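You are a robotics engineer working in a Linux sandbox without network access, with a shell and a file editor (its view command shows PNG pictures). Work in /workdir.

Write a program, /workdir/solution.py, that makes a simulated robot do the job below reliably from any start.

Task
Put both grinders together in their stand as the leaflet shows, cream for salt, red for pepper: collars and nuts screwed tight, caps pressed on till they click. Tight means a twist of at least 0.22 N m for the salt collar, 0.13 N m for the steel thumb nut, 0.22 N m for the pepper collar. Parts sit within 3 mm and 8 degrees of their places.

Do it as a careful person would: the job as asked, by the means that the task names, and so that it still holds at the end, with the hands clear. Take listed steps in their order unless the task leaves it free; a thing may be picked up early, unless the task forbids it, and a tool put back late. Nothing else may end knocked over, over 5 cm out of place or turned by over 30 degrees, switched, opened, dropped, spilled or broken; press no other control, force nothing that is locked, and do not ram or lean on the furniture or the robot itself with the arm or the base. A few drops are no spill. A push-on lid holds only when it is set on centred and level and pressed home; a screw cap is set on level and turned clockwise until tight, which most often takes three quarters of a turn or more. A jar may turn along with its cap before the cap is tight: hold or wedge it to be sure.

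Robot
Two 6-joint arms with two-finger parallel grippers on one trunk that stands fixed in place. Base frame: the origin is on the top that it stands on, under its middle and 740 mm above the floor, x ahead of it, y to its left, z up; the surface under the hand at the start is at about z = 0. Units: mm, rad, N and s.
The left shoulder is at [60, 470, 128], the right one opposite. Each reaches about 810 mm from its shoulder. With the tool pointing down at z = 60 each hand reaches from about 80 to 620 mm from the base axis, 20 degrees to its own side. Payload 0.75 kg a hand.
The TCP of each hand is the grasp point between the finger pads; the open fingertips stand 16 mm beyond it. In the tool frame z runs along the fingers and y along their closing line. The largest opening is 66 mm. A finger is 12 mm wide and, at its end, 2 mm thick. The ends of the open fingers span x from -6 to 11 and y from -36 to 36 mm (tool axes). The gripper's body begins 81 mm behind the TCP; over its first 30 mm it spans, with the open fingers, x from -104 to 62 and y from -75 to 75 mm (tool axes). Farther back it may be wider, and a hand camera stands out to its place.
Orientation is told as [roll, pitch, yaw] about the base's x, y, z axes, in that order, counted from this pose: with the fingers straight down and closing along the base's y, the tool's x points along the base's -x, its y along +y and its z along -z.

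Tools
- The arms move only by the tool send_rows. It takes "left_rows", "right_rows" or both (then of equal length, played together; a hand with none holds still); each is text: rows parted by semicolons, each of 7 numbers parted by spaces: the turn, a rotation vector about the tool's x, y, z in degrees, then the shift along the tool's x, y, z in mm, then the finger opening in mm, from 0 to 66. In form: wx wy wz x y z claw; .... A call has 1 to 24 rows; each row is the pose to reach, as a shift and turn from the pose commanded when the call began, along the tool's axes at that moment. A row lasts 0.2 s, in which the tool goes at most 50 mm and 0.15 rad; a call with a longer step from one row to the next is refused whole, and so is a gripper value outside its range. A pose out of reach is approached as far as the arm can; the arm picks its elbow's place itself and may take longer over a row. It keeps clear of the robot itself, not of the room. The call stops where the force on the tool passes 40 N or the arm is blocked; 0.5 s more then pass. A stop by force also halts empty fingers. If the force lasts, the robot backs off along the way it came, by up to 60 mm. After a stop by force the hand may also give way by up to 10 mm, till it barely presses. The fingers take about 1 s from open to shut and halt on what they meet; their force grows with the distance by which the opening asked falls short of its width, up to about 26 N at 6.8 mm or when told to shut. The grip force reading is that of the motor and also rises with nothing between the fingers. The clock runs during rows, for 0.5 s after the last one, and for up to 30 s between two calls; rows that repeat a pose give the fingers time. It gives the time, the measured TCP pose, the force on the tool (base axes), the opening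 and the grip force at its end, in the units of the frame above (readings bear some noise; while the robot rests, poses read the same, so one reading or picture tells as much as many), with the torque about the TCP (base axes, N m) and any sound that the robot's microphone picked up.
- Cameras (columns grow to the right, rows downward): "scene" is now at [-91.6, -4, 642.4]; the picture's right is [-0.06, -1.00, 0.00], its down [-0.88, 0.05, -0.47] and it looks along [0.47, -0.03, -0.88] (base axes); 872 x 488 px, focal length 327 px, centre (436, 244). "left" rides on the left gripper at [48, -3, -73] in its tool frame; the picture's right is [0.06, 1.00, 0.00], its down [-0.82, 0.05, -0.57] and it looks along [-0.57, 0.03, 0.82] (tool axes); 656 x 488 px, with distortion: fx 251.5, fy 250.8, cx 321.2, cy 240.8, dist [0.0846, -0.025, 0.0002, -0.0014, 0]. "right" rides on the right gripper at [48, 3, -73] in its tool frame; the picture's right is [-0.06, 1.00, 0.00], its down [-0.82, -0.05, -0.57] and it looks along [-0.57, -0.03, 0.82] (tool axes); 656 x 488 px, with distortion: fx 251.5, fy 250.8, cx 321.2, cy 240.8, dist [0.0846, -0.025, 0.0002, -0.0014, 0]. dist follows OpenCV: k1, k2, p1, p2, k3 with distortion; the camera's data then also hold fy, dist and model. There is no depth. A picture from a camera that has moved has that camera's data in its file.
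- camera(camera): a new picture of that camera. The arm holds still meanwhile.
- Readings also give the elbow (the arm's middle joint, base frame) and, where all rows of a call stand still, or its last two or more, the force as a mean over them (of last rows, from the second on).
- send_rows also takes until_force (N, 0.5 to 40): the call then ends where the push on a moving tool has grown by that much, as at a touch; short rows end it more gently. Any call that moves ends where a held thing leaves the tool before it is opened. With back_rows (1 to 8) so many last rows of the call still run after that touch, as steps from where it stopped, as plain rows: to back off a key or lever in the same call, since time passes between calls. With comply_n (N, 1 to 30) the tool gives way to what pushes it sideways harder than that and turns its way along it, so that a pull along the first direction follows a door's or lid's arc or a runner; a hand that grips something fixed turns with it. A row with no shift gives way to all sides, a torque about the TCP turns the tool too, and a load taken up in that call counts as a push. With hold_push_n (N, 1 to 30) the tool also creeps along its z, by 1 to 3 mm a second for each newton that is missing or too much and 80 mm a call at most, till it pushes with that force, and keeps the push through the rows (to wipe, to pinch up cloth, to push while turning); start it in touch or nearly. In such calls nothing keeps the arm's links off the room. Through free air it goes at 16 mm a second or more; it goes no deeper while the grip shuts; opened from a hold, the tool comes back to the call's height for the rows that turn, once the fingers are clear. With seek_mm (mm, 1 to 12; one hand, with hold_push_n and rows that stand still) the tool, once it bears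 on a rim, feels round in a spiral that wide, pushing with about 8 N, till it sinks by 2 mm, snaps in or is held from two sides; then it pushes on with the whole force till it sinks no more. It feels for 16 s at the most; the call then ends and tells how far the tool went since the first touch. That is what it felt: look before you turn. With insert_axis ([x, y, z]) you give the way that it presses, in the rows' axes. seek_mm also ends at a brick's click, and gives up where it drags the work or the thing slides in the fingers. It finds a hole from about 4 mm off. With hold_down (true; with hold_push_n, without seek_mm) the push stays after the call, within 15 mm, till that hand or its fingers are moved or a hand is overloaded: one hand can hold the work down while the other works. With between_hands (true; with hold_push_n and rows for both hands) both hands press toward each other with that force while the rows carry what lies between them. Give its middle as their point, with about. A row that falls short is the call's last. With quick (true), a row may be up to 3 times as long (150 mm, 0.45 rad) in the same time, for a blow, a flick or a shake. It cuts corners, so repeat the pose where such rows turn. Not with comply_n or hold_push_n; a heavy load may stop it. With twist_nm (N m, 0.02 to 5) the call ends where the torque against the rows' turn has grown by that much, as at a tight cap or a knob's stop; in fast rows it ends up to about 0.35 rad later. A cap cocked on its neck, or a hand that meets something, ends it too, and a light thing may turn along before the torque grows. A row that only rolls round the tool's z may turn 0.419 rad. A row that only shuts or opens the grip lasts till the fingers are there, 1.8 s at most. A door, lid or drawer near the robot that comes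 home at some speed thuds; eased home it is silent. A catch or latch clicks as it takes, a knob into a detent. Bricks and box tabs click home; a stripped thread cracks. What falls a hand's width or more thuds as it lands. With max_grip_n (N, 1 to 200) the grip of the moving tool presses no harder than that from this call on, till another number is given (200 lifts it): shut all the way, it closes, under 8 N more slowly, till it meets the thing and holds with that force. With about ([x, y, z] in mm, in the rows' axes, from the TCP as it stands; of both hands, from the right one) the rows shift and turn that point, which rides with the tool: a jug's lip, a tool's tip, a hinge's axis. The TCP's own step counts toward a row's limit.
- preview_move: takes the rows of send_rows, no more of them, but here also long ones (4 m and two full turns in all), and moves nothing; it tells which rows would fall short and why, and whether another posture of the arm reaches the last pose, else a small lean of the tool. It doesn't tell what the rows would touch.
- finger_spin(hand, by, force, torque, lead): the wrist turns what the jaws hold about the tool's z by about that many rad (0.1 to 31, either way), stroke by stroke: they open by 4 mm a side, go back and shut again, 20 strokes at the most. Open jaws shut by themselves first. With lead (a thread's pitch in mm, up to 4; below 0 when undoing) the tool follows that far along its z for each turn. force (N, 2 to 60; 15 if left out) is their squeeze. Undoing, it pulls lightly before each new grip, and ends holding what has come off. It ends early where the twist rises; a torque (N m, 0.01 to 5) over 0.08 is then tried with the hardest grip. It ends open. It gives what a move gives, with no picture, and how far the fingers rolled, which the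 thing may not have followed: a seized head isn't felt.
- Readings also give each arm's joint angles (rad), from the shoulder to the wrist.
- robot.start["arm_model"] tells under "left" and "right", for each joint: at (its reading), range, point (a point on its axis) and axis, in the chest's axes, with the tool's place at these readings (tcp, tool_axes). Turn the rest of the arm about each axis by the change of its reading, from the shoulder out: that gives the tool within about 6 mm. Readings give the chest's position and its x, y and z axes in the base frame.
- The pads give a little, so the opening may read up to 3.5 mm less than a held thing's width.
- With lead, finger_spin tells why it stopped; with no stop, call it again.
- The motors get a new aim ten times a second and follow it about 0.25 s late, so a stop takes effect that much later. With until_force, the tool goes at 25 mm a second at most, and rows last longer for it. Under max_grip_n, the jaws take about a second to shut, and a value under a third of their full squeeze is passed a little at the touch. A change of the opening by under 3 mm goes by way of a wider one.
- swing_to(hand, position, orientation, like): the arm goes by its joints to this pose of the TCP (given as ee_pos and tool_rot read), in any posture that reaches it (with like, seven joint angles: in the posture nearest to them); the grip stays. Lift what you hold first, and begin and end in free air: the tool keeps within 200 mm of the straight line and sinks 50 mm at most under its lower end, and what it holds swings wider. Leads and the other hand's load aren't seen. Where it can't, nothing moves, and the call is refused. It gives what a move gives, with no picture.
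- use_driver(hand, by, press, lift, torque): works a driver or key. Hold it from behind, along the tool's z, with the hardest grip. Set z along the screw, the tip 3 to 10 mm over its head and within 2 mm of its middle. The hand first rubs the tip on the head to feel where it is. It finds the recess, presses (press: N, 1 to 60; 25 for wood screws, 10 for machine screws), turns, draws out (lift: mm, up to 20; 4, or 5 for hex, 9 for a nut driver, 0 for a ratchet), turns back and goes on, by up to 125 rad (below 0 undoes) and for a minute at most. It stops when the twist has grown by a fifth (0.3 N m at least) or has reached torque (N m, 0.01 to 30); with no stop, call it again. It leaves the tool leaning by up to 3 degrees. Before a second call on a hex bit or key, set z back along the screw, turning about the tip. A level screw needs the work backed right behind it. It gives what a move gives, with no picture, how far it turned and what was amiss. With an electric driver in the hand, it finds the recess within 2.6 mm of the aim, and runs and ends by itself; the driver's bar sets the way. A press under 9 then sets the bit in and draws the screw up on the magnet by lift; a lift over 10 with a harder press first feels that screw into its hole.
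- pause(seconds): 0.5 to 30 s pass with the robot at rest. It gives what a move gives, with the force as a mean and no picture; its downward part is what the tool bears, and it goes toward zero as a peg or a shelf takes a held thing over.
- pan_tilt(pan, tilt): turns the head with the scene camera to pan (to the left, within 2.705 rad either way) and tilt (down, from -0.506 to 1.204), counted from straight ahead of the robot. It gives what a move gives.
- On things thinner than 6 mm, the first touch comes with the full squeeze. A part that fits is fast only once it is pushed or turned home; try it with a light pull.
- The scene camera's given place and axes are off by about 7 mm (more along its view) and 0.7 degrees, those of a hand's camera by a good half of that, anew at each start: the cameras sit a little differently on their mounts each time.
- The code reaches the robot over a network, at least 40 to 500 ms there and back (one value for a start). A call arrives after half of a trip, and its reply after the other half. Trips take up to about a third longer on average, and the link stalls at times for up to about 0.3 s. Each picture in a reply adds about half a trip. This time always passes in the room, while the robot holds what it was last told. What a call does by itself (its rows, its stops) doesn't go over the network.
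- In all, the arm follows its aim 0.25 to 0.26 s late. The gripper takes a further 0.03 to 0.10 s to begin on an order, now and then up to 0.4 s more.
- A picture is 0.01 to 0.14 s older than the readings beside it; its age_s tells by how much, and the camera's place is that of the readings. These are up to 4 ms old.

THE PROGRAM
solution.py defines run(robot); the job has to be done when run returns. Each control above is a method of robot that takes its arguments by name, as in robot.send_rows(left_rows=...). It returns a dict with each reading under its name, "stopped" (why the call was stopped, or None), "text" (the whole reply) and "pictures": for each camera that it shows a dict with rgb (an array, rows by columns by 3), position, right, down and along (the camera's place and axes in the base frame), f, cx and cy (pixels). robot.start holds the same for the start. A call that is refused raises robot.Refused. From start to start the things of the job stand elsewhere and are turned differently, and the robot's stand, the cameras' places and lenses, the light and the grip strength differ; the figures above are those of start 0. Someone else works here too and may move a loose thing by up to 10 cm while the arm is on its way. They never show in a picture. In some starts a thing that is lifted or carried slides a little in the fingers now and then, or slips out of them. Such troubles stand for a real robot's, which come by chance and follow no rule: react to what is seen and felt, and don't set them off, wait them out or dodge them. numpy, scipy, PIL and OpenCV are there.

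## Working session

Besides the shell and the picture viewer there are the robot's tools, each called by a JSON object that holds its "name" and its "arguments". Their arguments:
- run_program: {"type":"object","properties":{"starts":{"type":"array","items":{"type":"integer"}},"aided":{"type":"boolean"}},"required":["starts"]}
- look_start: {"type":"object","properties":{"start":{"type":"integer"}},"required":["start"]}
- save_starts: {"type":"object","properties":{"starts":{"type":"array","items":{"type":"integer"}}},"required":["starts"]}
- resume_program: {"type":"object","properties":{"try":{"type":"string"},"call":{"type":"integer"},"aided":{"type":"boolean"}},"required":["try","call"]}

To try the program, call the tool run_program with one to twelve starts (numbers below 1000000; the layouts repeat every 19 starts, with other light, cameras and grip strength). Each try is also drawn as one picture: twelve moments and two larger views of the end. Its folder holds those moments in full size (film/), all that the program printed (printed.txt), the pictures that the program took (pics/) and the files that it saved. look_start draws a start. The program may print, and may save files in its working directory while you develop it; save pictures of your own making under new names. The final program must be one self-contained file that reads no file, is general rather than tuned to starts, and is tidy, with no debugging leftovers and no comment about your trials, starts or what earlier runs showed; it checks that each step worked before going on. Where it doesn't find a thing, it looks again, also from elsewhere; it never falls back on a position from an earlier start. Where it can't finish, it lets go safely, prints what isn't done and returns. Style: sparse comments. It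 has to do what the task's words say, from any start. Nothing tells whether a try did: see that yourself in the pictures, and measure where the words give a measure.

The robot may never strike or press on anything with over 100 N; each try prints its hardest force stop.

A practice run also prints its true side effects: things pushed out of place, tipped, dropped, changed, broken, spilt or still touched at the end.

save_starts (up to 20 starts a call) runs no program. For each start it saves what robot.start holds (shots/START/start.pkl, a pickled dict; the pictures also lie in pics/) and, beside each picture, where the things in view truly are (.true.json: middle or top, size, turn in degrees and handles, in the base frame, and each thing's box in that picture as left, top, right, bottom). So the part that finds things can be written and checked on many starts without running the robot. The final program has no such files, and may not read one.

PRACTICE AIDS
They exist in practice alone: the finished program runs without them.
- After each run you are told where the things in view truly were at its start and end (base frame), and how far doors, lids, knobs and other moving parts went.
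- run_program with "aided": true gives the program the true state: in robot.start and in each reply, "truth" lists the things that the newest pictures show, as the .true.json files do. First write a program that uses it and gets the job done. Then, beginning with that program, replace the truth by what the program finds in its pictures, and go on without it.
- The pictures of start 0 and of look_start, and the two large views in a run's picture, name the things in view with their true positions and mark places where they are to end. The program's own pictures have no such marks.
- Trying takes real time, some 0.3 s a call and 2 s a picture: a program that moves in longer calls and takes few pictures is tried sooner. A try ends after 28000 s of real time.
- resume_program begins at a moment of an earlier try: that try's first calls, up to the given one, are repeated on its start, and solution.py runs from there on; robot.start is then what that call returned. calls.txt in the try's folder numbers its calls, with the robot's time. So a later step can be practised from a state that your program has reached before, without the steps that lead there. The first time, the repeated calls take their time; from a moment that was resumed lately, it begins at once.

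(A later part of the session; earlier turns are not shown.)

```bash
cd /workdir; cat src/b_arm.py; cat src/c_job.py; cat dev/tail.py dev/x1.py dev/build.sh dev/sn.py dev/tv.py
```

```text
class Failed(Exception):
    """A step could not be done."""


def upright(position, yaw=0.):
    return pose(position, turn(Z * yaw) @ DOWN)


def yaw_of(T):
    return float(np.arctan2(-T[1, 0], -T[0, 0]))


class Arm:
    """One arm, moved in true coordinates."""

    JOINTS = [0, 1, 3, 4, 5, 6]
    PLAY = np.array([3, 10, 9, 2.5, 4, 3]) * 1e-3     # a joint trails its command by this much
    SLACK = np.array([3, 4, 1, .7, .7, 5]) * 1e-3     # least move worth turning a joint round for
    GIVE = np.array([0, 2.5, 2.5, 10, 0, 0]) * 1e-3   # rad per N m
    # Spread of the errors: joint zeros, bending, tool shift and turn, base shift.
    DOUBT = np.r_[.015, [.03] * 5, .003, .003, .02, .02, [.7] * 3, [.005] * 3, [1.5] * 3]

    def __init__(self, robot, name):
        self.robot, self.name, self.side = robot, name, 1 if name == 'left' else -1
        model, chest = robot.start['arm_model'][name], np.array(robot.start['chest position'])
        self.zero = np.array(model['at'])[self.JOINTS]
        self.limits = np.array(model['range'])[self.JOINTS]
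        self.axes = np.array([axis / norm(axis) for axis in np.array(model['axis'])[self.JOINTS]])
        self.points = np.array(model['point'])[self.JOINTS] + chest
        self.rest = pose(model['tcp'] + chest, Rotation.from_matrix(np.array(model['tool_axes']).T).as_matrix())
        self.given_mount = self.mount = pose(MOUNTS[name][0], Rotation.from_matrix(MOUNTS[name][1]).as_matrix())
        self.error = np.zeros(len(self.DOUBT))
        self.bias = np.zeros((2, 6))
        self.way = np.ones(6)
        self.opening = 66.
        self.held = None
        self.read(robot.start)
        self.command = self.q.copy()

    def chain(self, q):
        """Joint axes, points on them and the tool's pose at these joint angles."""
        T, axes, points = np.eye(4), [], []
        for axis, point, angle in zip(self.axes, self.points, q - self.zero):
            axes.append(T[:3, :3] @ axis)
            points.append(apply(T, point))
            R = turn(axis * angle)
            T = T @ pose(point - R @ point, R)
        return np.array(axes), np.array(points), T @ self.rest

    def jacobian(self, q, at):
        axes, points, _ = self.chain(q)
        return np.r_[np.cross(axes, at - points).T, axes.T]

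    def moments(self, q):
        """Rough moment of the arm's weight about each joint, in N m."""
        axes, points, T = self.chain(q)
        masses = np.array([(points[1] + points[2]) / 2, (points[2] + points[4]) / 2, .55 * points[4] + .45 * T[:3, 3]])
        weights = np.array([[0, 0, 0], [8, 7, 9], [0, 7, 9], [0, 0, 9], [0, 0, 9], [0, 0, 0]]) * 1e-3
        return (np.cross(masses - points[:, None], -Z) * axes[:, None] * weights[..., None]).sum((1, 2))

    def true(self, q):
        """Where the tool truly is when the joints read q."""
        e = self.error
        T = self.chain(q + e[:6] + np.r_[0, e[6:10], 0] * self.moments(q))[2]
        return shifted(T @ pose(e[10:13], turn(e[13:16])), e[16:])

    def joints(self, reading):
        q = self.angles.copy()
        for _ in range(3):
            T = self.chain(q)[2]
            q += np.linalg.solve(self.jacobian(q, T[:3, 3]), gap(reading, T))
        return q

    def solve(self, goal, q, free=np.ones(6, bool), rounds=2):
        """Joint readings that bring the fingertips to the goal; with joints kept still, the tool leans a little."""
        q, tips, weights = q.copy(), pose((3, 0, 12)), np.array([1, 1, 1, 10, 10, 10])
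        for _ in range(rounds):
            T = self.true(q) @ tips
            J = self.jacobian(q, T[:3, 3])[:, free]
            q[free] += np.clip(np.linalg.lstsq(J * weights[:, None], gap(goal @ tips, T) * weights, rcond=None)[0], -.5, .5)
        return q

    def read(self, reply):
        self.angles = np.array(reply[self.name + '_joint angles'])[self.JOINTS]
        R = Rotation.from_euler('xyz', reply[self.name + '_tool_rot']).as_matrix() @ DOWN
        self.q = self.joints(pose(reply[self.name + '_ee_pos'], R))
        self.width = reply[self.name + '_grip_width']
        self.force = np.array(reply[self.name + '_ft_force'])
        self.torque = np.array(reply[self.name + '_torque'])
        return reply

    @property
    def T(self):
        return self.true(self.q)

    def look(self):
        view = View(self.robot.camera(camera=self.name)['pictures'][self.name])
        self.q = view.q = self.joints(view.given @ inverse(self.given_mount))
        view.arm = self
        view.mask_fingers(self.mount, self.width)
        view.T = self.T @ self.mount
        return view

    def lag(self, q, way):
        return self.GIVE * self.moments(q) - self.PLAY * way + np.where(way > 0, self.bias[0], self.bias[1])

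    def send(self, commands, **options):
        """Plays joint commands as rows."""
        for first in range(0, len(commands), 24):
            origin, rows = inverse(self.chain(self.command)[2]), []
            for self.command in commands[first:first + 24]:
                step = origin @ self.chain(self.command)[2]
                rows.append(' '.join(f'{v:.4f}' for v in (*np.degrees(turn_of(step[:3, :3])), *step[:3, 3], self.opening)))
            reply = self.read(self.robot.send_rows(**{self.name + '_rows': '; '.join(rows)}, **options))
            if reply['stopped']:
                self.command = self.q - self.lag(self.q, self.way)
                break
        return reply

    def go(self, *goals, step=34., learn=True, **options):
        """Moves along straight lines through these poses, leading each joint by its play."""
        T, q, path = self.T, self.q, []
        for goal in goals:
            way = gap(goal, T)
            n = int(np.ceil(max(norm(way[:3]) / step, norm(way[3:]) / .115, 1e-6)))
            shares = list(np.arange(1, n + 1) / n)
            free = np.ones(6, bool)
            if goal is goals[-1]:
                if norm(way[:3]) > 8 * n:
                    shares[-1:] = 1 - .4 / n, 1 - .12 / n, 1
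                free[:2] = abs(self.solve(goal, q) - q)[:2] > self.SLACK[:2]
            for share in shares:
                q = self.solve(moved(T, share * way), q, free)
                path.append(q)
            T = goal
        stands, command, commands = self.q, self.command, []
        for q in path:
            turns = abs(q - stands) > np.where((q - stands) * self.way > 0, 3e-4, self.SLACK)
            self.way = np.where(turns, np.sign(q - stands), self.way)
            stands = np.where(turns, q, stands)
            command = np.where(turns, q - self.lag(q, self.way), command)
            commands.append(command)
        before = self.q
        reply = self.send(commands, **options)
        note('  go', gap(self.T, goals[-1]) * [1, 1, 1, 57, 57, 57], 'dq', (self.q - stands) * 1e3, 'F', self.force, len(commands), reply['stopped'] or '')  # D
        if learn and not reply['stopped']:
            miss = np.clip(self.q - stands, -.008, .008) * (abs(stands - before) > .002)
            self.bias += miss * np.where([self.way > 0, self.way < 0], .4, .1)
        return reply

    def settle(self, goal, within=.5, tries=3):
        """Corrects until the tool stands at the goal."""
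        for _ in range(tries):
            if norm(gap(goal, self.T)[:3] * [1, 1, .7]) < within:
                break
            self.go(goal)

    def swing(self, goal):
        """Goes by the joints, which also tells the exact command again."""
        q = self.solve(goal, self.q, rounds=10)
        self.way = np.where(q > self.q, 1., -1.)
        self.command = q - self.lag(q, self.way)
        T = self.chain(self.command)[2]
        self.read(self.robot.swing_to(hand=self.name, position=T[:3, 3].tolist(),
                                      orientation=Rotation.from_matrix(T[:3, :3] @ DOWN).as_euler('xyz').tolist()))

    def grip(self, opening, **options):
        self.opening = float(np.clip(opening, 0, 66))
        return self.send([self.command], **options)

    def reaches(self, *goals):
        origin, rows, q = inverse(self.chain(self.command)[2]), [], self.q
        for goal in goals:
            q = self.solve(goal, q, rounds=8)
            if norm(gap(goal, self.true(q))[:3]) > 1 or (q < self.limits[:, 0] + .03).any() or (q > self.limits[:, 1] - .03).any():
                return False
            step = origin @ self.chain(q)[2]
            rows.append(' '.join(f'{v:.3f}' for v in (*np.degrees(turn_of(step[:3, :3])), *step[:3, 3], self.opening)))
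        text = self.robot.preview_move(**{self.name + '_rows': '; '.join(rows)})['text']
        if 'fall short' in text: note('preview', goals[-1][:3, 3], yaw_of(goals[-1]), text[28:200])  # D
        return 'fall short' not in text


def calibrate(arms, views, marks):
    """Fits the arms' errors and the landmarks' places to what the views show."""
    n = len(Arm.DOUBT)
    first = np.array([mark.at[:2] for mark in marks]).ravel()
    prior = 1 / np.r_[np.tile(Arm.DOUBT, len(arms)), [12.] * len(first)] ** 2
    for reach, depth in ((36, 14), (8, 3), (3, 1.5), (2, 1)):
        sightings = []
        for view in views:
            for i, mark in enumerate(marks):
                middle = mark.point(mark.height / 2)
                if norm(middle - view.eye) < 340 and view.shows(view.project(middle)):
                    seen, score, information = sight([view], mark, reach, depth, [m for m in marks if m is not mark])
                    if score > .4:
                        R, ray = view.T[:3, :3], (middle - view.eye) / norm(middle - view.eye)
                        spread = np.linalg.inv(information + 1e-3 * np.eye(3)) + .04 * np.eye(3) + 2 * np.outer(ray, ray)
                        sightings.append((view, i, apply(inverse(view.T), seen.point(mark.height / 2)), R.T @ np.linalg.inv(spread) @ R))
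        for scale in (100, 30, 10, 5, 3, 3)[0 if depth > 3 else 2:]:
            state = np.r_[np.concatenate([arm.error for arm in arms]), np.array([mark.at[:2] for mark in marks]).ravel() - first]
            H, b, misses = np.diag(prior), -prior * state, []
            for view, i, local, weight in sightings:
                arm, point, R = view.arm, apply(view.T, local), view.T[:3, :3]
                tool, J, k = view.T @ inverse(arm.mount), arm.jacobian(view.q, point)[:3], arms.index(arm) * n
                A = np.zeros((3, len(prior)))
                A[:, k:k + n] = np.c_[J, J[:, 1:5] * arm.moments(view.q)[1:5], tool[:3, :3],
                                      np.cross(tool[:3, :3].T, point - tool[:3, 3]).T, np.eye(3)]
                A[:2, len(arms) * n + 2 * i:][:, :2] = -np.eye(2)
                miss, W = marks[i].point(marks[i].height / 2) - point, R @ weight @ R.T
                misses.append(np.sqrt(miss @ W @ miss))
                W = W / (1 + (misses[-1] / scale) ** 2)
                H, b = H + A.T @ W @ A, b + A.T @ W @ miss
            step = np.linalg.solve(H, b)
            for k, arm in enumerate(arms):
                arm.error = arm.error + step[k * n:k * n + n]
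            for mark, shift in zip(marks, step[len(arms) * n:].reshape(-1, 2)):
                mark.at[:2] += shift
            for view in views:
                view.T = view.arm.true(view.q) @ view.arm.mount
    return [[miss for miss, sighting in zip(misses, sightings) if sighting[0].arm is arm] for arm in arms]


ORDER = ['jar', 'seal', 'collar', 'spring', 'ring', 'cone', 'head', 'washer', 'nut', 'cap']
TRAY, RIBS, PLATE = 4., 11., 12.
# Height of the fingertips over a part's foot when it is held.
HOLD = dict(jar=44, seal=-.3, collar=4, spring=2, ring=6, cone=6, head=14, washer=-.3, nut=2.5, cap=6)
# Heights over the jar's foot: where a part's foot comes to rest, and where it first meets its guide.
SEAT = dict(jar=0, seal=60, collar=64, spring=80, ring=80, cone=89, head=80, washer=110, nut=114, cap=110)
ENTRY = dict(jar=18, seal=78, collar=78, spring=125, ring=125, cone=125, head=125, washer=125, nut=125, cap=125)


class Grinder:
    """One set of parts with the arm that builds it."""

    def __init__(self, name, colour, arm):
        self.name, self.arm, self.well, self.stack = name, arm, None, []
        hues = dict(jar=name, seal='orange', collar=colour, head=colour, cap=colour)
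        self.blank = {kind: Body(kind, hues.get(kind, 'grey')) for kind in ORDER}
        self.loose = {}

    def field(self):
        """Corners of this arm's half of the table."""
        return ((0, 20), (350, 440)) if self.arm.side > 0 else ((0, -440), (350, -20))


class Job:
    def __init__(self, robot):
        self.robot = robot
        self.grinders = [Grinder('salt', 'cream', Arm(robot, 'left')), Grinder('pepper', 'red', Arm(robot, 'right'))]

    def bodies(self, but=None):
        every = [body for g in self.grinders for body in (g.well, *g.stack, *g.loose.values())]
        return [body for body in every if body is not None and body is not but]

    def survey(self):
        arms = [g.arm for g in self.grinders]
        for arm in arms:
            arm.swing(upright((200, 250 * arm.side, 220)))
        for arm in arms:
            arm.mount, found = find_mount(arm.look(), arm.given_mount, arm.width)
            note('mount', gap(arm.mount, arm.given_mount), found)  # D
        scene = View(self.robot.start['pictures']['scene'])
        wells = [body for _, body in search([scene], Body('well', 'wood'), (50, -200), (350, 200), [0])[:2]]
        for g, well in zip(self.grinders, sorted(wells, key=lambda body: -body.at[1])):
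            g.well = well.copy(well.at * [1, 1, 0])
        for g in self.grinders:
            for _, body in identify([scene], [g.blank[k] for k in ('collar', 'head', 'seal', 'cap', 'ring')], *g.field(), [TRAY], wells):
                if body:
                    g.loose[body.kind] = body.copy([*body.at[:2], RIBS if body.kind == 'seal' else TRAY])
        views = []
        for g in self.grinders:
            arm, side = g.arm, g.arm.side
            tray = np.mean([body.at for body in g.loose.values()], 0) * [1, 1, 0]
            stand = g.well.at
            for at, yaw in ((tray + [40, 10 * side, 170], 0), (tray + [-80, 0, 140], 0), (tray + [-60, -10 * side, 150], -1.3),
                            (stand + [0, -40 * side, 150], -1.2), (stand + [20, -20 * side, 100], -.3), (stand + [10, 0, 190], .3),
                            (tray + [10, -20 * side, 140], .7)):
                arm.go(upright(at, yaw * side))
                views.append(arm.look())
            arm.go(upright(tray + [0, 30 * side, 170]))
        misses = calibrate(arms, views, self.bodies())
        note('calibration', [(len(m), np.median(m).round(2), np.max(m).round(1)) for m in misses], [np.degrees(arm.error[:6]) for arm in arms])  # D
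        for g in self.grinders:
            mine = [view for view in views if view.arm is g.arm and abs(view.eye[1]) > 130]
            for score, body in identify(mine, [g.blank[k] for k in ORDER if k not in g.loose], *g.field(), [TRAY, RIBS], self.bodies()):
                if body:
                    g.loose[body.kind] = body.copy([*body.at[:2], RIBS if body.kind in ('seal', 'washer') else TRAY])
                    note(body.kind, body.at, score)  # D
        for view in views: snap(view, self.bodies(), 'survey')  # D

    def over(self, arm, goal):
        """Waypoints to the goal that pass over whatever stands on the way."""
        T = arm.T
        a, b = T[:3, 3], goal[:3, 3]
        below = TIP if arm.held is None else max(TIP, arm.held.at[2])
        top = 10.
        for body in self.bodies():
            share = np.clip((body.at - a)[:2] @ (b - a)[:2] / max((b - a)[:2] @ (b - a)[:2], 1), 0, 1)
            if norm((a + share * (b - a) - body.at)[:2]) < body.radius + 70:
                top = max(top, body.at[2] + body.height)
        level = top + below + 22
        first = [shifted(T, Z * (level - a[2]))] if a[2] < level - 5 else []
        last = [shifted(goal, Z * (level - b[2]))] if b[2] < level - 5 else []
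        return [*first, *last, goal]

    def clearance(self, T, opening, part):
        """Least gap between the fingers at this pose and the things around the part."""
        corners = FINGER[[1, 2, 7, 0, 1]] + Y * (opening / 2 + 2)
        points = np.concatenate([np.linspace(a, b, 10) for a, b in zip(corners, corners[1:])])
        points = apply(T, np.r_[points, points * [1, -1, 1], grid([-20, 30], [-70, 70], [-78]), [[62, 0, -65]]])
        gaps = [np.maximum(norm((points - body.at)[:, :2], axis=1) - outer, points[:, 2] - body.at[2] - top).min()
                for body in self.bodies(part) for _, outer, _, top in body.tubes]
        return min(gaps)

    def grasp(self, part, R):
        """Tool pose that has the part between the fingertips."""
        return pose(part.point(HOLD[part.kind]) - R @ [2, 0, TIP], R)

    def plan(self, arm, part, opening):
        options = []
        for yaw in np.radians(np.arange(-105, 106, 15)):
            for lean in (0, .2, .35):
                T = self.grasp(part, turn(Z * yaw) @ DOWN @ turn(Y * lean))
                options.append((abs(yaw) + 10 * lean + max(8 - self.clearance(T, opening, part), 0), len(options), T))
        for _, _, T in sorted(options)[:30]:
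            if arm.reaches(shifted(T, Z * 70), T):
                return T[:3, :3]
        raise Failed(f'the {part.kind} is out of reach')

    def pick(self, g, kind):
        arm, part = g.arm, g.loose[kind]
        opening = min(2 * part.radius + 13, 66)
        R = self.plan(arm, part, opening)
        arm.opening = 66
        arm.go(*self.over(arm, shifted(self.grasp(part, R), Z * (part.height - HOLD[kind] + 25))))
        view = arm.look()
        seen, score, _ = sight([view], part, 10, .5, self.bodies(part))
        note('pick', g.name, kind, part.at, seen.at - part.at, score)  # D
        snap(view, [seen], 'over_' + kind)  # D
        part = g.loose[kind] = seen.copy([*seen.at[:2], part.at[2]])
        goal = self.grasp(part, R)
        arm.opening = opening
        arm.go(shifted(goal, Z * 5))
        arm.go(goal)
        arm.settle(goal, .7)
        arm.grip(0)
        view = arm.look()
        seen, score, _ = sight([view], part, 5, .5, self.bodies(part))
        arm.held = seen.carried(inverse(arm.T))
        note('gripped', arm.width, seen.at - part.at, 'in hand', arm.held.at, arm.held.axis, score)  # D
        snap(view, [seen], 'grip_' + kind)  # D
        del g.loose[kind]

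    def aim(self, arm, foot, yaw=0.):
        """Tool pose that holds the part upright with its foot here."""
        R = turn(Z * yaw) @ DOWN
        lean = np.cross(R @ arm.held.axis, Z)
        R = turn(lean) @ R
        return pose(foot - R @ arm.held.at, R)

    def inspect(self, g, tag):
        """Measures the held part and the grinder in one picture."""
        arm = g.arm
        view = arm.look()
        T, target = arm.T, g.stack or [g.well]
        part = arm.held.carried(T)
        (part,), held, _ = fit([view], [part], (1, .5, .7), .02)
        arm.held = part.carried(inverse(T))
        shifts = grid(span(5, .7), span(5, .7), [0])
        start = shifts[np.argmax(match([view], target, shifts, [part]))]
        seen, found, _ = fit([view], target, (3, 3, .4), others=[part] + ([g.well] if g.stack else []), start=start)
        note('inspect', arm.width, 'in hand', arm.held.at, arm.held.axis, held, 'target', seen[0].at - target[0].at, found)  # D
        snap(view, [part, *seen], tag + '_' + part.kind)  # D
        if g.stack:
            g.stack = seen
        else:
            g.well = seen[0]

    def axis(self, g, height):
        return g.stack[0].point(height) if g.stack else g.well.point(PLATE + height)

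    def place(self, g, kind):
        arm = g.arm
        arm.go(*self.over(arm, self.aim(arm, self.axis(g, ENTRY[kind] + 14))))
        self.inspect(g, 'hover')
        arm.go(self.aim(arm, self.axis(g, ENTRY[kind] + 7)))
        self.inspect(g, 'near')
        arm.go(self.aim(arm, self.axis(g, ENTRY[kind] + 3)))
        for height in np.r_[np.arange(ENTRY[kind] - 4, SEAT[kind], -8), SEAT[kind], SEAT[kind] - 3]:
            arm.go(self.aim(arm, self.axis(g, height)), learn=False)
            foot = apply(arm.T, arm.held.at)[2] - self.axis(g, 0)[2]
            note('foot at', foot, 'for', height)  # D
            if foot > height + 3:
                break
        self.inspect(g, 'down')

    def release(self, g):
        arm = g.arm
        part = arm.held.carried(arm.T)
        arm.grip(arm.width + 6)
        arm.held = None
        arm.go(shifted(arm.T, Z * 25))
        arm.opening = 66
        arm.go(upright(self.axis(g, max(ENTRY[part.kind], SEAT[part.kind] + part.height) + 35)))
        self.check(g, part.copy(self.axis(g, SEAT[part.kind]), Z))

    def check(self, g, part):
        view = g.arm.look()
        shifts = grid(span(3, 1), span(3, 1), span(10, 1))
        start = shifts[np.argmax(match([view], [part], shifts, g.stack))]
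        (seen,), score, _ = fit([view], [part], (2, 2, 6), others=g.stack, start=start)
        note('check', part.kind, seen.at - self.axis(g, 0), score)  # D
        snap(view, [seen], 'check_' + part.kind, g.stack)  # D
        g.stack.append(seen.copy([*seen.at[:2], part.at[2]]))

    def park(self, g):
        g.arm.go(*self.over(g.arm, upright((190, 240 * g.arm.side, 150))))


# ---- practice harness ----
import pickle as _pk, time as _tm, glob as _gl, os as _os
np.set_printoptions(precision=1,suppress=True,linewidth=200,floatmode='fixed')
_S=dict(t=0.,n=0)
def _f(x):
    if isinstance(x,(float,np.floating)): return f'{x:.2f}'
    if isinstance(x,np.ndarray) and x.size==3 and abs(norm(x)-1)<1e-6: return 'ax'+str(np.degrees(x[:2]))
    return str(x)
def note(*a):
    with open('notes.txt','a') as f: f.write(f"{_S['t']:.0f} "+' '.join(map(_f,a))+'\n')
def snap(view,bodies,tag,others=()):
    _S['n']+=1; _os.makedirs('snap',exist_ok=True); name=f"snap/{_S['t']:06.1f}_{_S['n']%100:02d}_{view.arm.name[0] if hasattr(view,'arm') else 's'}_{tag}"
    d={k:v for k,v in view.__dict__.items() if k not in('image','flow','mask','arm')}
    if hasattr(view,'arm'): d['mount']=view.arm.mount
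    _pk.dump(dict(view=d,mask=cv2.imencode('.png',view.mask)[1],bodies=[(b.kind,b.hue,b.at,b.axis) for b in bodies],others=[(b.kind,b.hue,b.at,b.axis) for b in others]),open(name+'.pkl','wb'))
class _Proxy:
    def __init__(s,r): s._r=r; s.start=r.start; s.Refused=r.Refused
    def __getattr__(s,k):
        f=getattr(s._r,k)
        def g(**kw):
            r=f(**kw)
            if 'time' in r: _S['t']=r['time']
            _S['last']=r
            snd=[l for l in r.get('text','').split('\n') if 'sound' in l or 'hear' in l]
            if snd: note('SOUND',snd)
            return r
        return g
class _P(_pk.Pickler):
    def persistent_id(s,o):
        if isinstance(o,_Proxy): return 'robot'
        if isinstance(o,type) and globals().get(o.__name__) is o and o.__name__ in('Job','Grinder','Arm','Body','View'): return o.__name__
class _U(_pk.Unpickler):
    def persistent_load(s,k): return _S['robot'] if k=='robot' else globals()[k]
def checkpoint(job,tag):
    with open(f"ck_{_S['t']:.1f}_{tag}.pkl",'wb') as f: _P(f).dump(job)
    print(f"ck {_S['t']:.1f} {tag}",end='; ')
def resumed(robot):
    _S['robot']=r=_Proxy(robot); _S['t']=robot.start.get('time',-1)
    if _S['t']==0: return r,None
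    job=_U(open(open('/workdir/dev/resume.txt').read().strip(),'rb')).load()
    for g in job.grinders:
        for b in job.bodies()+list(g.blank.values())+[g.arm.held]*(g.arm.held is not None): b.__init__(b.kind,b.hue,b.at,b.axis)
    return r,job
def run(robot):
    robot,job=resumed(robot); t=_tm.process_time()
    job=Job(robot); job.survey(); job.grinders[1].arm.grip(66); checkpoint(job,'survey'); print('cpu',_tm.process_time()-t)
    for kind in ('jar','seal'):
        for g in job.grinders:
            job.pick(g,kind); job.place(g,kind); job.release(g); job.park(g); checkpoint(job,g.name+kind)
    g=job.grinders[0]; job.pick(g,'collar'); job.place(g,'collar'); g.arm.grip(0); checkpoint(job,'collar_down')
#!/bin/bash
cd /workdir
(echo "import os; os.environ['OPENBLAS_NUM_THREADS']='1'"; cat src/a_vision.py src/b_arm.py src/c_job.py dev/tail.py dev/$1.py) > solution.py
python3 -m py_compile solution.py
import sys,glob,json,os; sys.path.insert(0,'/workdir/dev'); os.chdir('/workdir')
from tv import *
_C={}
def picture(run,given):
    if run not in _C: _C[run]=[(f,json.load(open(f))) for f in sorted(glob.glob(run+'/pics/*.json')) if 'true' not in f]
    f,j=min(_C[run],key=lambda x:norm(np.array(x[1]['position'])-given[:3,3])+100*norm(np.array(x[1]['along'])-given[:3,2]))
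    return dict(j,rgb=cv2.imread(f[:-5]+'.png')[...,::-1].copy())
def load(f):
    d=pickle.load(open(f,'rb')); p=picture(f.split('/snap/')[0],d['view']['given']); v=View(p); v.raw=p['rgb']; v.__dict__.update(d['view']); v.mask=cv2.imdecode(d['mask'],0); v.name=os.path.basename(f)[:-4]
    return v,[Body(*b) for b in d['bodies']],[Body(*b) for b in d['others']]
def tile(v,B,O=(),size=480,dots=True):
    uv=np.concatenate([v.project(v.outline([b],clip=False)[0]) for b in B]) if B else np.array([[150,0],[500,350]]); uv=np.clip(uv,0,[655,400])
    c=(uv.min(0)+uv.max(0))/2; w=max((uv.max(0)-uv.min(0)).max()*1.15+20,90); s=size/w
    M=np.array([[-s,0,size/2+s*c[0]],[0,-s,size/2+s*c[1]]]); im=cv2.warpAffine(v.raw,M,(size,size),flags=cv2.INTER_CUBIC)
    im=(255*(im/255.)**.8).astype(np.uint8)
    for i,b in enumerate(B*dots):
        for u in v.project(v.outline([b],[o for o in list(B)+list(O) if o is not b],pitch=4)[0]): cv2.circle(im,tuple((M@[*u,1]).round().astype(int)),1,(0,255,0) if i==0 else (0,255,255),-1)
    return im
if __name__=='__main__':
    run=glob.glob(f'runs/{sys.argv[1]}*')[0]; F=sorted({f for p in sys.argv[2].split(',') for f in glob.glob(f'{run}/snap/*{p}*.pkl')})
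    if len(sys.argv)>3: F=F[slice(*[int(x) if x else None for x in sys.argv[3].split(':')])]
    L=[load(f) for f in F[:20]]; cols=4 if len(L)<=12 else 5
    sheet([tile(*x,size=1600//cols,dots='nodots' not in sys.argv) for x in L],'pics/a.png',cols,[x[0].name for x in L]); print(len(F))
import os; os.environ['OPENBLAS_NUM_THREADS']='1'
import sys,time,pickle; sys.path.insert(0,'dev'); sys.path.insert(0,'src')
from a_vision import *
from sheet import *
np.set_printoptions(precision=2,suppress=True,linewidth=170)
def nom(h): t,R=MOUNTS[h]; return pose(t,Rotation.from_matrix(R).as_matrix())
def overlay(v,bodies,s=2,others=()):
    im=cv2.resize(v.image,None,fx=s,fy=s,interpolation=cv2.INTER_CUBIC)
    for b in bodies:
        for u in v.project(v.outline([b],[o for o in list(bodies)+list(others) if o is not b])[0]): cv2.circle(im,tuple(((u+.5)*s).astype(int)),1,(0,255,0),-1)
    return im
if __name__=='__main__':
  import geo
  for r in (9,1,17):
    P=pics(f'runs/005_start{r}'); B=geo.scene(r)
    for h,s in (('left',1),('right',-1)):
        E=[e for e in P if e['cam']==h]; t=time.time()
        m,q=find_mount(View(E[0]['pic']),nom(h),66); print(r,h,gap(m,nom(h))*[1,1,1,57,57,57],q,geo.MOUNT[r,h][:3],round(time.time()-t,2))
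        for e in [e for e in E if e['tag']=='tray' and e['p'][2]>150 and e['p'][0]>170][:2]:
            v=View(e['pic']); v.mask_fingers(m,66); v.T=v.given@inverse(nom(h))@m; t=time.time(); out=[]
            for k in ('jar','collar','head','seal','cap','ring','well'):
                hue={'jar':'salt' if s>0 else 'pepper','seal':'orange','ring':'grey','well':'wood'}.get(k,'cream' if s>0 else 'red')
                f=search([v],Body(k,hue),(0,-130 if s>0 else -450),(340,420 if s>0 else 100),[4])
                tr=[p for kk,p in B if kk==k]
                out.append(k+' '+' '.join(f'{sc:.2f}@{min(norm((b.at-p)[:2]) for p in tr):.0f}' for sc,b in f[:2]))
            print('   ',' | '.join(out),round(time.time()-t,1),round(v.grain,2))
```

```bash
cd /workdir; ls pics start0/pics runs/007_start9 runs/007_start9/film; cat runs/007_start9/notes.txt | cut -c1-220 | head -150
```

```text
pics:
a.png
all0.png
all1.png
all2.png
b.png
leaf0.png
leaf1.png

runs/007_start9:
calls.txt
ck_110.9_saltjar.pkl
ck_143.7_pepperjar.pkl
ck_177.1_saltseal.pkl
ck_217.9_pepperseal.pkl
ck_249.4_collar_down.pkl
ck_78.8_survey.pkl
film
film.png
notes.txt
pics
printed.txt
snap
solution.py

runs/007_start9/film:
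00_0s.png
01_21s.png
02_35s.png
03_56s.png
04_84s.png
05_104s.png
06_118s.png
07_140s.png
08_167s.png
09_198s.png
10_224s.png
11_250s.png

start0/pics:
000_left.json
000_left.png
000_right.json
000_right.png
000_scene.json
000_scene.png
4 mount [-3.6 -1.5 -1.2 -0.0  0.0 -0.0] 1.00
4 mount [-1.6  3.5  3.2 -0.0 -0.0  0.0] 0.98
10   go [-0.5 -0.9 -1.2 -0.0  0.2  0.0] dq [ 1.7  3.3  0.8  2.7 -2.2  1.2] F [-0.4 -0.1  1.6] 4 
13   go [ 0.4 -0.3  0.9 -0.1 -0.2 -0.0] dq [ 0.8 -1.5 -1.8 -2.5  0.7  1.5] F [ 0.3 -2.1  1.2] 6 
18   go [-0.9 -0.7 -0.1  0.2  0.1  0.1] dq [ 4.3  4.0 -3.3  0.1  3.3  5.3] F [-0.8  2.0 -0.9] 12 
21   go [-0.1  0.7  1.9 -0.4 -0.0 -0.1] dq [-1.1 -8.9  8.0  1.6 -6.2 -3.1] F [-0.8  3.9 -0.6] 9 
25   go [-0.5  0.0 -3.3  0.6  0.2  0.1] dq [ 1.7  7.7 -1.1 -1.3  1.8  3.1] F [ 0.5 -0.4  0.9] 8 
28   go [ 1.9 -0.3 -1.1  0.0 -0.0 -0.1] dq [-2.6  3.6 -1.8 -2.2 -1.8 -3.6] F [-0.3 -0.8 -0.8] 8 
32   go [-1.1 -0.8 -0.2  0.0  0.2  0.1] dq [ 3.0  1.6 -1.0  2.5  1.0  3.3] F [ 1.9 -2.5  0.3] 7 
35   go [ 0.2  1.1  0.5  0.1 -0.0  0.0] dq [-2.2 -2.0  0.0 -1.2  3.6 -1.9] F [ 0.7 -1.8 -0.2] 9 
37   go [ 0.7  0.0 -0.2  0.1 -0.0  0.0] dq [-2.9  0.9 -0.1  1.1 -2.2 -3.1] F [-0.9  0.1  1.3] 5 
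40   go [ 1.6 -1.2  1.2  0.1 -0.1  0.1] dq [ -8.4  -5.2  -0.3  -0.6   3.3 -10.3] F [ 0.0  1.5 -0.5] 6 
45   go [-1.1  1.1 -0.3 -0.0  0.1 -0.2] dq [ 4.5  3.5 -1.8  1.8 -0.6  7.0] F [ 0.2 -1.7 -0.7] 12 
49   go [-0.7  0.2  2.5  0.1 -0.3  0.2] dq [ 3.8 -3.2 -3.2 -5.4  3.6 -0.0] F [-1.4 -3.1  0.0] 10 
52   go [ 0.7  0.1 -1.6 -0.3  0.1 -0.3] dq [-1.0  6.9 -4.9 -0.8  4.2  4.2] F [0.6 2.7 0.0] 8 
56   go [-1.7  0.9 -1.4  0.1  0.1  0.3] dq [ 3.2 -0.6  5.6  1.8 -6.8 -1.8] F [ 0.5 -0.1 -0.6] 8 
59   go [-0.6  1.2  0.1 -0.1 -0.2 -0.1] dq [ 7.3  2.5 -2.7 -4.2  0.7  9.6] F [0.7 1.9 0.9] 8 
63   go [-1.9 -0.5 -0.2 -0.1  0.1 -0.4] dq [ 5.0 -3.3  3.2  0.5  2.9 11.9] F [ 1.1  2.1 -0.1] 9 
63 calibration [(27, np.float64(0.67), np.float64(2.0)), (25, np.float64(0.61), np.float64(9.2))] [array([ 0.2, -0.3, -0.2, -0.4, -0.8,  1.7]), array([-0.5, -0.2,  0.5,  1.4, -1.1, -0.2])]
63 jar [253.5 319.2   3.9] 0.66
63 spring [ 68.9 162.2   4.6] 0.48
63 cone [105.6 201.4   4.0] 0.89
63 washer [ 68.7 241.0  10.6] 0.70
63 nut [ 68.7 318.6   4.0] 0.68
63 jar [ 252.8 -356.2    4.5] 0.80
63 spring [  67.8 -196.8    4.2] 0.52
63 cone [ 105.0 -238.1    3.6] 0.88
63 washer [  67.9 -278.2   11.4] 0.62
63 nut [  67.9 -355.7    4.9] 0.71
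82   go [-0.3  0.6 -2.3  0.1  0.2  0.2] dq [-1.7  4.0  4.7  0.9 -4.3  1.6] F [ 0.3 -0.7  0.1] 5 
82 pick salt jar [253.5 319.2   4.0] [ 0.2 -0.0 -0.4] 0.65
84   go [0.1 0.5 0.7 0.1 0.1 0.1] dq [-0.1 -0.4 -2.5 -2.4  5.7  3.5] F [-0.3  0.1  0.8] 4 
85   go [-0.6 -0.0 -0.2 -0.1  0.4  0.0] dq [-0.2  1.6 -0.8  2.9  3.5 -1.7] F [0.5 0.4 1.7] 1 
88 gripped 51.10 [ 0.2  0.9 -0.4] in hand [ 0.3  0.3 60.2] ax[ 0.2 -0.2] 0.70
93   go [-1.1 -1.2  0.7 -0.3  0.1 -0.0] dq [ 1.2 -1.3 -0.4  4.9 -3.1 -1.8] F [-0.1 -1.3 -0.6] 16 
93 inspect 51.10 in hand [ 0.2  0.1 60.3] ax[ 0.3 -0.0] 0.55 target [ 5.1 -1.5 -0.0] 0.26
95   go [ 1.6 -1.5  1.4 -0.6 -0.2 -0.2] dq [-2.2 -2.0 -1.6  0.5 -7.3 -5.2] F [-1.9  2.1 -1.6] 3 
95 inspect 51.10 in hand [ 0.3  0.2 60.3] ax[ 0.2 -0.1] 0.60 target [ 1.3  2.7 -0.1] 0.35
98   go [-0.1  1.3 -3.8  0.3 -0.1 -0.2] dq [-1.1  3.5  8.0  0.3 -6.4 -1.1] F [ 0.7 -1.4  4.2] 1 
99   go [-0.1  0.9  3.0  0.2 -0.1 -0.1] dq [-0.0 -4.3 -3.6 -1.4 10.4  1.7] F [-1.3  2.7 12.6] 1 
99 foot at 16.97 for 14
100   go [-0.3  0.8 10.5 -0.2 -0.2  0.1] dq [  0.1 -17.3  -9.6  -0.4  22.1   2.8] F [-2.4  5.7 18.3] 3 
100 foot at 16.49 for 6
100 inspect 51.10 in hand [-0.3  0.6 60.0] ax[ 1.0 -0.6] 0.58 target [ 0.3 -0.9  0.0] 0.41
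106   go [ 0.1 -0.6 -1.9  0.0 -0.0 -0.1] dq [ 0.4  3.4  1.2 -0.3 -4.6 -0.7] F [ 0.1 -0.4 -1.9] 3 
107   go [ 0.2 -0.2  0.1 -0.1  0.2 -0.0] dq [-0.6  0.5 -1.1  0.9  0.2 -1.4] F [-0.5 -0.4 -1.5] 3 
107 check jar [-2.7  2.4 -5.8] 0.27
111   go [-0.1  0.7  1.4 -0.1 -0.0 -0.0] dq [-1.2 -4.6 -0.6  0.3  3.5 -2.0] F [ 0.8 -2.4  1.0] 8 
114   go [ 0.1 -0.1 -2.0 -0.2  0.2  0.0] dq [ 1.2  6.2  2.3 -2.2 -3.8  1.6] F [ 0.2 -0.8  1.1] 5 
114 pick pepper jar [ 252.8 -356.2    4.0] [ 0.2 -0.4  0.0] 0.75
116   go [ 0.8 -1.7 -0.5 -0.1  0.3 -0.2] dq [-10.1   4.5  -2.0   2.2   3.1  -7.9] F [-0.7 -0.3  1.3] 4 
118   go [-0.1 -0.3 -0.2  0.1 -0.1 -0.2] dq [-1.9 -2.5  3.1  1.2 -3.6  0.2] F [0.0 0.0 1.2] 1 
120 gripped 50.90 [-0.4 -0.1  0.1] in hand [ 1.9 -0.1 59.6] ax[-0.0  0.1] 0.76
125   go [ 0.3 -0.4  1.0  0.1 -0.1 -0.1] dq [-0.8 -3.1  1.2 -0.3  0.0  1.5] F [ 1.0  0.9 -0.6] 16 
125 inspect 50.90 in hand [ 1.8 -0.4 59.6] ax[-0.0  0.4] 0.59 target [ 0.2 -0.5 -0.0] 0.44
127   go [-1.0 -0.7  0.0  0.1 -0.1 -0.1] dq [ 0.8 -0.3  0.4  0.9  3.9 -0.6] F [-0.3  0.3  0.1] 1 
127 inspect 50.90 in hand [ 1.8 -0.4 59.6] ax[0.0 0.3] 0.60 target [ 0.6 -0.4  0.2] 0.52
129   go [ 1.8 -0.2  2.3  0.1 -0.0  0.1] dq [-4.2 -2.5 -4.3  0.6  4.7 -5.3] F [-0.9 -1.8 -2.3] 1 
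131   go [-0.8  0.8  0.6  0.1  0.1  0.2] dq [ 1.3 -0.1 -2.0  1.9  0.8 -3.0] F [ 0.4 -0.1 -0.2] 3 
131 foot at 14.63 for 14
132   go [-0.4  0.6 -1.1  0.3 -0.1  0.1] dq [  0.1  -1.1   5.7   2.5 -10.9  -2.5] F [ 0.0 -0.3 -0.8] 3 
132 foot at 4.93 for 6
134   go [-0.7 -0.3  0.6  0.4 -0.2  0.1] dq [ 0.4 -7.1  9.0  2.1 -9.6 -1.7] F [0.7 0.7 0.0] 1 
134 foot at 0.63 for 0
135   go [-0.4  0.6  3.1  0.1 -0.1  0.1] dq [ 0.2 -4.2 -4.5  2.2  6.1 -2.1] F [-0.7 -3.6  0.8] 1 
135 foot at 0.12 for -3
135 inspect 50.90 in hand [ 1.6 -0.5 59.6] ax[0.1 0.5] 0.64 target [-0.1  0.6 -0.0] 0.50
139   go [ 0.2  1.1 -0.7 -0.4  0.1 -0.0] dq [  0.3   8.9 -11.3   0.2   9.6   0.4] F [-0.4 -0.4 -1.6] 3 
140   go [ 1.2 -0.4 -0.6  0.2 -0.1  0.0] dq [-0.4 -1.8  4.7 -5.2 -6.4 -2.1] F [ 0.3  0.7 -1.7] 3 
140 check jar [-0.3  0.9 -0.7] 0.61
144   go [-0.5  0.3  0.9  0.3  0.3  0.0] dq [-3.8 -2.2 -1.1  7.9  1.3 -6.2] F [1.0 2.3 1.3] 8 
147   go [ 0.8  1.4 -0.1  0.2  0.0  0.1] dq [-6.5  0.1  0.4 -1.7  3.0 -3.6] F [ 0.1 -0.4  2.0] 7 
147 pick salt seal [158.0 318.4  11.0] [0.4 0.6 0.3] 0.70
149   go [-0.8  0.4 -1.1  0.3  0.1  0.1] dq [ 6.7  4.5  1.1 -4.8 -0.6 11.1] F [ 0.2 -0.8  1.3] 3 
150   go [-0.7  0.3 -0.8  0.3  0.1  0.1] dq [ 4.1  4.0  0.3 -2.2  0.7  6.7] F [0.8 0.3 1.6] 1 
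152   go [-0.6 -0.1  0.1 -0.1 -0.0 -0.3] dq [ 2.4 -2.9  1.4  0.6 -0.6 -3.7] F [-0.7 -2.6 -0.4] 1 
154 gripped 46.30 [-0.2  0.1  0.2] in hand [ 1.1 -0.1 17.5] ax[-0.1 -0.5] 0.64
158   go [0.5 1.2 0.3 0.1 0.0 0.3] dq [-2.2 -2.1  2.2  0.2  1.8  2.2] F [ 0.2  2.1 -0.2] 13 
158 inspect 46.30 in hand [ 1.1 -0.3 17.6] ax[ 0.6 -0.6] 0.64 target [-4.0  0.1  0.0] 0.24
161   go [ 0.9 -1.6  3.1 -0.3 -0.0  0.3] dq [ -1.4  -0.4 -10.0   1.5   4.8  -1.2] F [ 0.8  0.1 -0.4] 3 
161 inspect 46.30 in hand [ 1.1 -0.3 17.7] ax[ 0.8 -0.8] 0.64 target [-5.2 -1.1 -0.5] 0.34
163   go [-0.6 -1.4  1.7 -0.2 -0.2  0.3] dq [ 3.4 -1.0 -4.5 -2.4  0.5  8.6] F [ 0.9 -0.6  0.5] 3 
165   go [-1.1 -0.5  1.3 -0.2 -0.1 -0.3] dq [ 2.9 -3.6  0.9 -0.6 -1.3 -1.6] F [0.0 0.0 3.2] 3 
165 foot at 75.34 for 74
167   go [-0.5 -2.2  6.7 -0.9 -0.3 -0.1] dq [ -0.7 -11.0  -6.0   7.6   0.8  -5.5] F [-0.3 -0.4  8.3] 3 
167 foot at 72.68 for 66
167 inspect 46.30 in hand [ 0.8 -0.1 19.3] ax[-1.6  0.0] 0.48 target [ 4.3 -0.1 -0.1] 0.38
172   go [ 0.7 -0.6 -1.8  0.3  0.0 -0.1] dq [-0.3  8.1 -6.3 -1.5  4.1 -1.2] F [ 0.5 -0.7 -2.1] 3 
174   go [ 0.3  0.6  2.0 -0.3  0.1  0.1] dq [-1.1 -5.9  2.1  0.1 -0.4  0.5] F [-1.0  2.7 -0.2] 1 
174 check seal [-2.8 -1.9 59.4] 0.30
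177   go [-0.2  0.3  0.4 -0.0 -0.0  0.0] dq [ 0.2 -2.1  0.5 -0.1  0.7  0.5] F [ 0.3 -2.3 -0.1] 8 
177 preview [ 159.6 -356.4   27.7] -0.00  row 2 (row 2: the arm would meet the robot's body; short by 67.0 mm and 0.0 rad; no clear posture reaches the last pose from here)
177 preview [ 159.5 -356.9   27.7] -0.26  row 1, 2 (row 1: the arm would meet the robot's body; short by 4.0 mm and 0.0 rad; no clear posture reaches the last pose from here)
177 preview [ 159.5 -355.8   27.7] 0.26  row 2 (row 2: the arm would meet the robot's body; short by 42.0 mm and 0.0 rad; no clear posture reaches the last pose from here; it does with the tool turned by [-0.506,
177 preview [ 159.3 -357.4   27.7] -0.52  row 1, 2 (row 1: the arm would meet the robot's body; short by 6.0 mm and 0.017 rad; no clear posture reaches the last pose from here)
177 preview [ 159.3 -355.4   27.7] 0.52  row 2 (row 2: the arm would meet the robot's body; short by 10.0 mm and 0.0 rad; no clear posture reaches the last pose from here; it does with the tool turned by [-0.227,
177 preview [ 159.0 -357.8   27.7] -0.79  row 1, 2 (row 1: the arm would meet the robot's body; short by 7.0 mm and 0.035 rad; no clear posture reaches the last pose from here)
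184   go [ 0.8 -0.9 -2.1 -0.1  0.0 -0.1] dq [ -7.8   6.4   4.6  -0.5 -10.1  -4.7] F [-0.2 -0.5  1.1] 11 
184 pick pepper seal [ 157.6 -356.4   11.0] [-0.1 -0.0  0.8] 0.83
187   go [-0.4  0.1 -0.8  0.1  0.1  0.1] dq [-0.2  2.1  2.3  2.2 -4.4 -2.7] F [0.2 0.3 1.5] 3 
188   go [-1.9  0.8 -0.3 -0.1  0.2  0.4] dq [10.7  1.1  0.7  2.3  1.2  6.1] F [0.9 0.4 1.0] 1 
189   go [-0.5  1.2 -0.7 -0.1  0.2  0.2] dq [ 5.1  6.7 -1.4  2.4 -3.5 -0.0] F [-1.2  0.0 -0.2] 1 
190   go [ 0.3  0.8  0.7  0.1 -0.0  0.0] dq [-0.2 -0.9 -2.5  1.9  1.3 -2.1] F [ 2.0  2.1 -0.2] 1 
192   go [ 0.5  0.5  0.8  0.2 -0.3 -0.0] dq [ 0.7 -4.1 -0.7 -1.2 -0.1  3.7] F [ 1.2  1.0 -0.1] 1 
194 gripped 47.80 [-0.5 -0.1  0.9] in hand [ 3.3  0.1 15.8] ax[-0.5 -0.1] 0.74
198   go [ 0.1  0.8  3.8  0.6 -0.2  0.2] dq [ 0.6 -7.4 -1.6 -0.3 -1.4 -2.1] F [ 0.5 -0.1  0.7] 15 
198 inspect 47.80 in hand [ 3.3 -0.0 16.0] ax[ 0.7 -0.9] 0.65 target [ 0.1 -0.2 -0.4] 0.69
201   go [-0.9  1.5  2.5  0.4 -0.1 -0.1] dq [ 2.6 -3.5 -3.3  1.0 -0.7  3.6] F [-1.8 -1.9 -0.7] 3 
201 inspect 47.80 in hand [ 3.3 -0.0 16.3] ax[ 1.9 -1.0] 0.61 target [-0.2 -0.0  0.0] 0.69
203   go [-1.5  0.8  1.5  0.2 -0.2 -0.0] dq [ 4.7 -3.2 -0.3 -2.3 -0.3  5.6] F [-0.2 -0.6  1.3] 1 
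205   go [-0.3  0.1  0.8  0.0 -0.0 -0.2] dq [ 0.8 -1.2 -0.9 -0.0  1.2  4.5] F [-0.1  0.3  0.9] 3 
205 foot at 74.81 for 74
206   go [ 0.8 -0.2  1.0  0.0  0.1 -0.1] dq [-3.1 -0.8 -2.2  2.8  2.9 -1.8] F [ 0.3 -0.8  0.3] 3 
206 foot at 67.03 for 66
208   go [ 1.1  0.4  3.2  0.3  0.3 -0.3] dq [-2.6 -3.3 -6.1  1.8  5.8  1.4] F [ 0.2 -0.6  7.3] 1 
208 foot at 63.19 for 60
208 inspect 47.80 in hand [ 3.3 -0.1 16.4] ax[ 2.5 -1.3] 0.68 target [-0.7  1.0  0.3] 0.54
213   go [-1.3  0.4 -2.5 -0.4  0.3 -0.0] dq [ 1.7  7.4 -2.6  2.2  3.4  3.7] F [ 1.1  1.0 -1.9] 3 
214   go [-1.5 -0.3 -0.6 -0.2  0.2 -0.1] dq [2.0 1.2 0.3 1.9 3.5 3.4] F [1.9 3.0 0.4] 3 
214 check seal [ 1.1 -1.0 62.9] 0.63
218   go [ 0.8  0.7  1.0  0.4 -0.3  0.0] dq [-0.9 -3.8  0.1 -0.8 -5.4 -0.7] F [ 1.6  1.6 -0.4] 8 
221   go [ 1.3  0.6 -0.0 -0.1  0.1 -0.3] dq [ -5.8   1.2  -1.2   1.7  -0.1 -11.5] F [-1.0  1.3  0.2] 5 
221 pick salt collar [253.5 241.1   4.0] [-8.5  9.0 -0.0] 0.05
224   go [ 1.5 -1.2 11.2 -0.2 -0.5 -0.1] dq [  1.8 -26.0 -15.7  -5.8  33.2   3.9] F [-0.2 -1.0  4.4] 5 stopped in row 5 (left hand): the force on the tool passed its limit at 47 N (the readings are from after the stop); 
225   go [ 3.1 -2.7 16.6 -0.8 -0.9  0.8] dq [ -1.2 -40.1 -21.6  -1.9  41.0  14.5] F [-0.6 -0.7  4.9] 3 stopped in row 3 (left hand): the force on the tool passed its limit at 52 N (the readings are from after the stop); 
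227   go [ 3.6 -3.2 16.4 -1.0 -1.2  0.9] dq [  1.0 -41.1 -19.5  -6.3  33.9  20.4] F [ 0.8 -0.3  5.0] 3 stopped in row 3 (left hand): the force on the tool passed its limit at 50 N (the readings are from after the stop); 
229   go [ 4.2 -3.7 16.8 -1.1 -1.4  1.1] dq [ -0.4 -41.9 -20.3  -4.5  31.8  21.8] F [-0.4 -0.5  4.9] 3 stopped in row 3 (left hand): the force on the tool passed its limit at 42 N (the readings are from after the stop); 
231   go [ 4.5 -3.9 16.9 -1.2 -1.6  1.1] dq [  1.2 -42.8 -19.2  -8.2  28.2  25.8] F [-0.4  0.1  5.2] 3 stopped in row 3 (left hand): the force on the tool passed its limit at 42 N (the readings are from after the stop); 
233 gripped 0.00 [-3.7  1.9  0.0] in hand [11.9  3.7 37.9] ax[-1.9 -0.7] 0.09
237   go [ 1.5  0.4  2.6 -0.3 -0.7 -0.0] dq [  1.0  -7.8   3.3 -10.2  -5.3   2.8] F [0.0 0.5 0.0] 11 
237 inspect 0.00 in hand [11.9  4.4 37.9] ax[-1.8 -1.6] 0.19 target [1.0 6.7 0.0] 0.43
239   go [ 1.3 -0.5  2.2 -0.1 -0.6 -0.1] dq [ 1.8 -2.1 -4.0 -9.5  0.4  1.4] F [ 1.6 -3.5 -1.3] 3 
239 inspect 0.00 in hand [12.1  4.4 37.9] ax[-2.3 -1.5] 0.17 target [-0.2 -2.3 -0.0] 0.44
242   go [ 0.9  0.6  3.3 -0.5  0.0 -0.0] dq [-4.2 -8.3  1.5  3.5 -1.1 -5.8] F [0.1 0.7 0.1] 1 
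243   go [ 1.7  0.2  2.3  0.0 -0.1 -0.0] dq [-2.8 -0.7 -6.9 -2.3  6.9 -3.0] F [ 0.1 -0.3  1.3] 3 
243 foot at 76.31 for 74
245   go [ 0.6 -0.9  1.0 -0.2  0.2  0.0] dq [ 0.4  1.0 -5.1 -2.0  1.7  0.3] F [ 0.0 -1.0  1.2] 3 
245 foot at 67.05 for 66
246   go [ 0.4 -1.0  1.3 -0.2  0.2  0.0] dq [ 0.5  1.6 -7.0 -1.2  4.1  0.6] F [ 1.0 -1.2  1.7] 1 
246 foot at 65.35 for 64
247   go [ 0.3 -0.9  2.1 -0.4  0.1  0.1] dq [ 0.5 -0.7 -6.3 -0.8  3.8  1.8] F [ 0.8 -0.7  0.7] 1 
247 foot at 63.13 for 61
247 inspect 0.00 in hand [12.5  4.2 37.9] ax[-2.5 -1.1] 0.22 target [ 1.0  1.6 -0.0] 0.39
```

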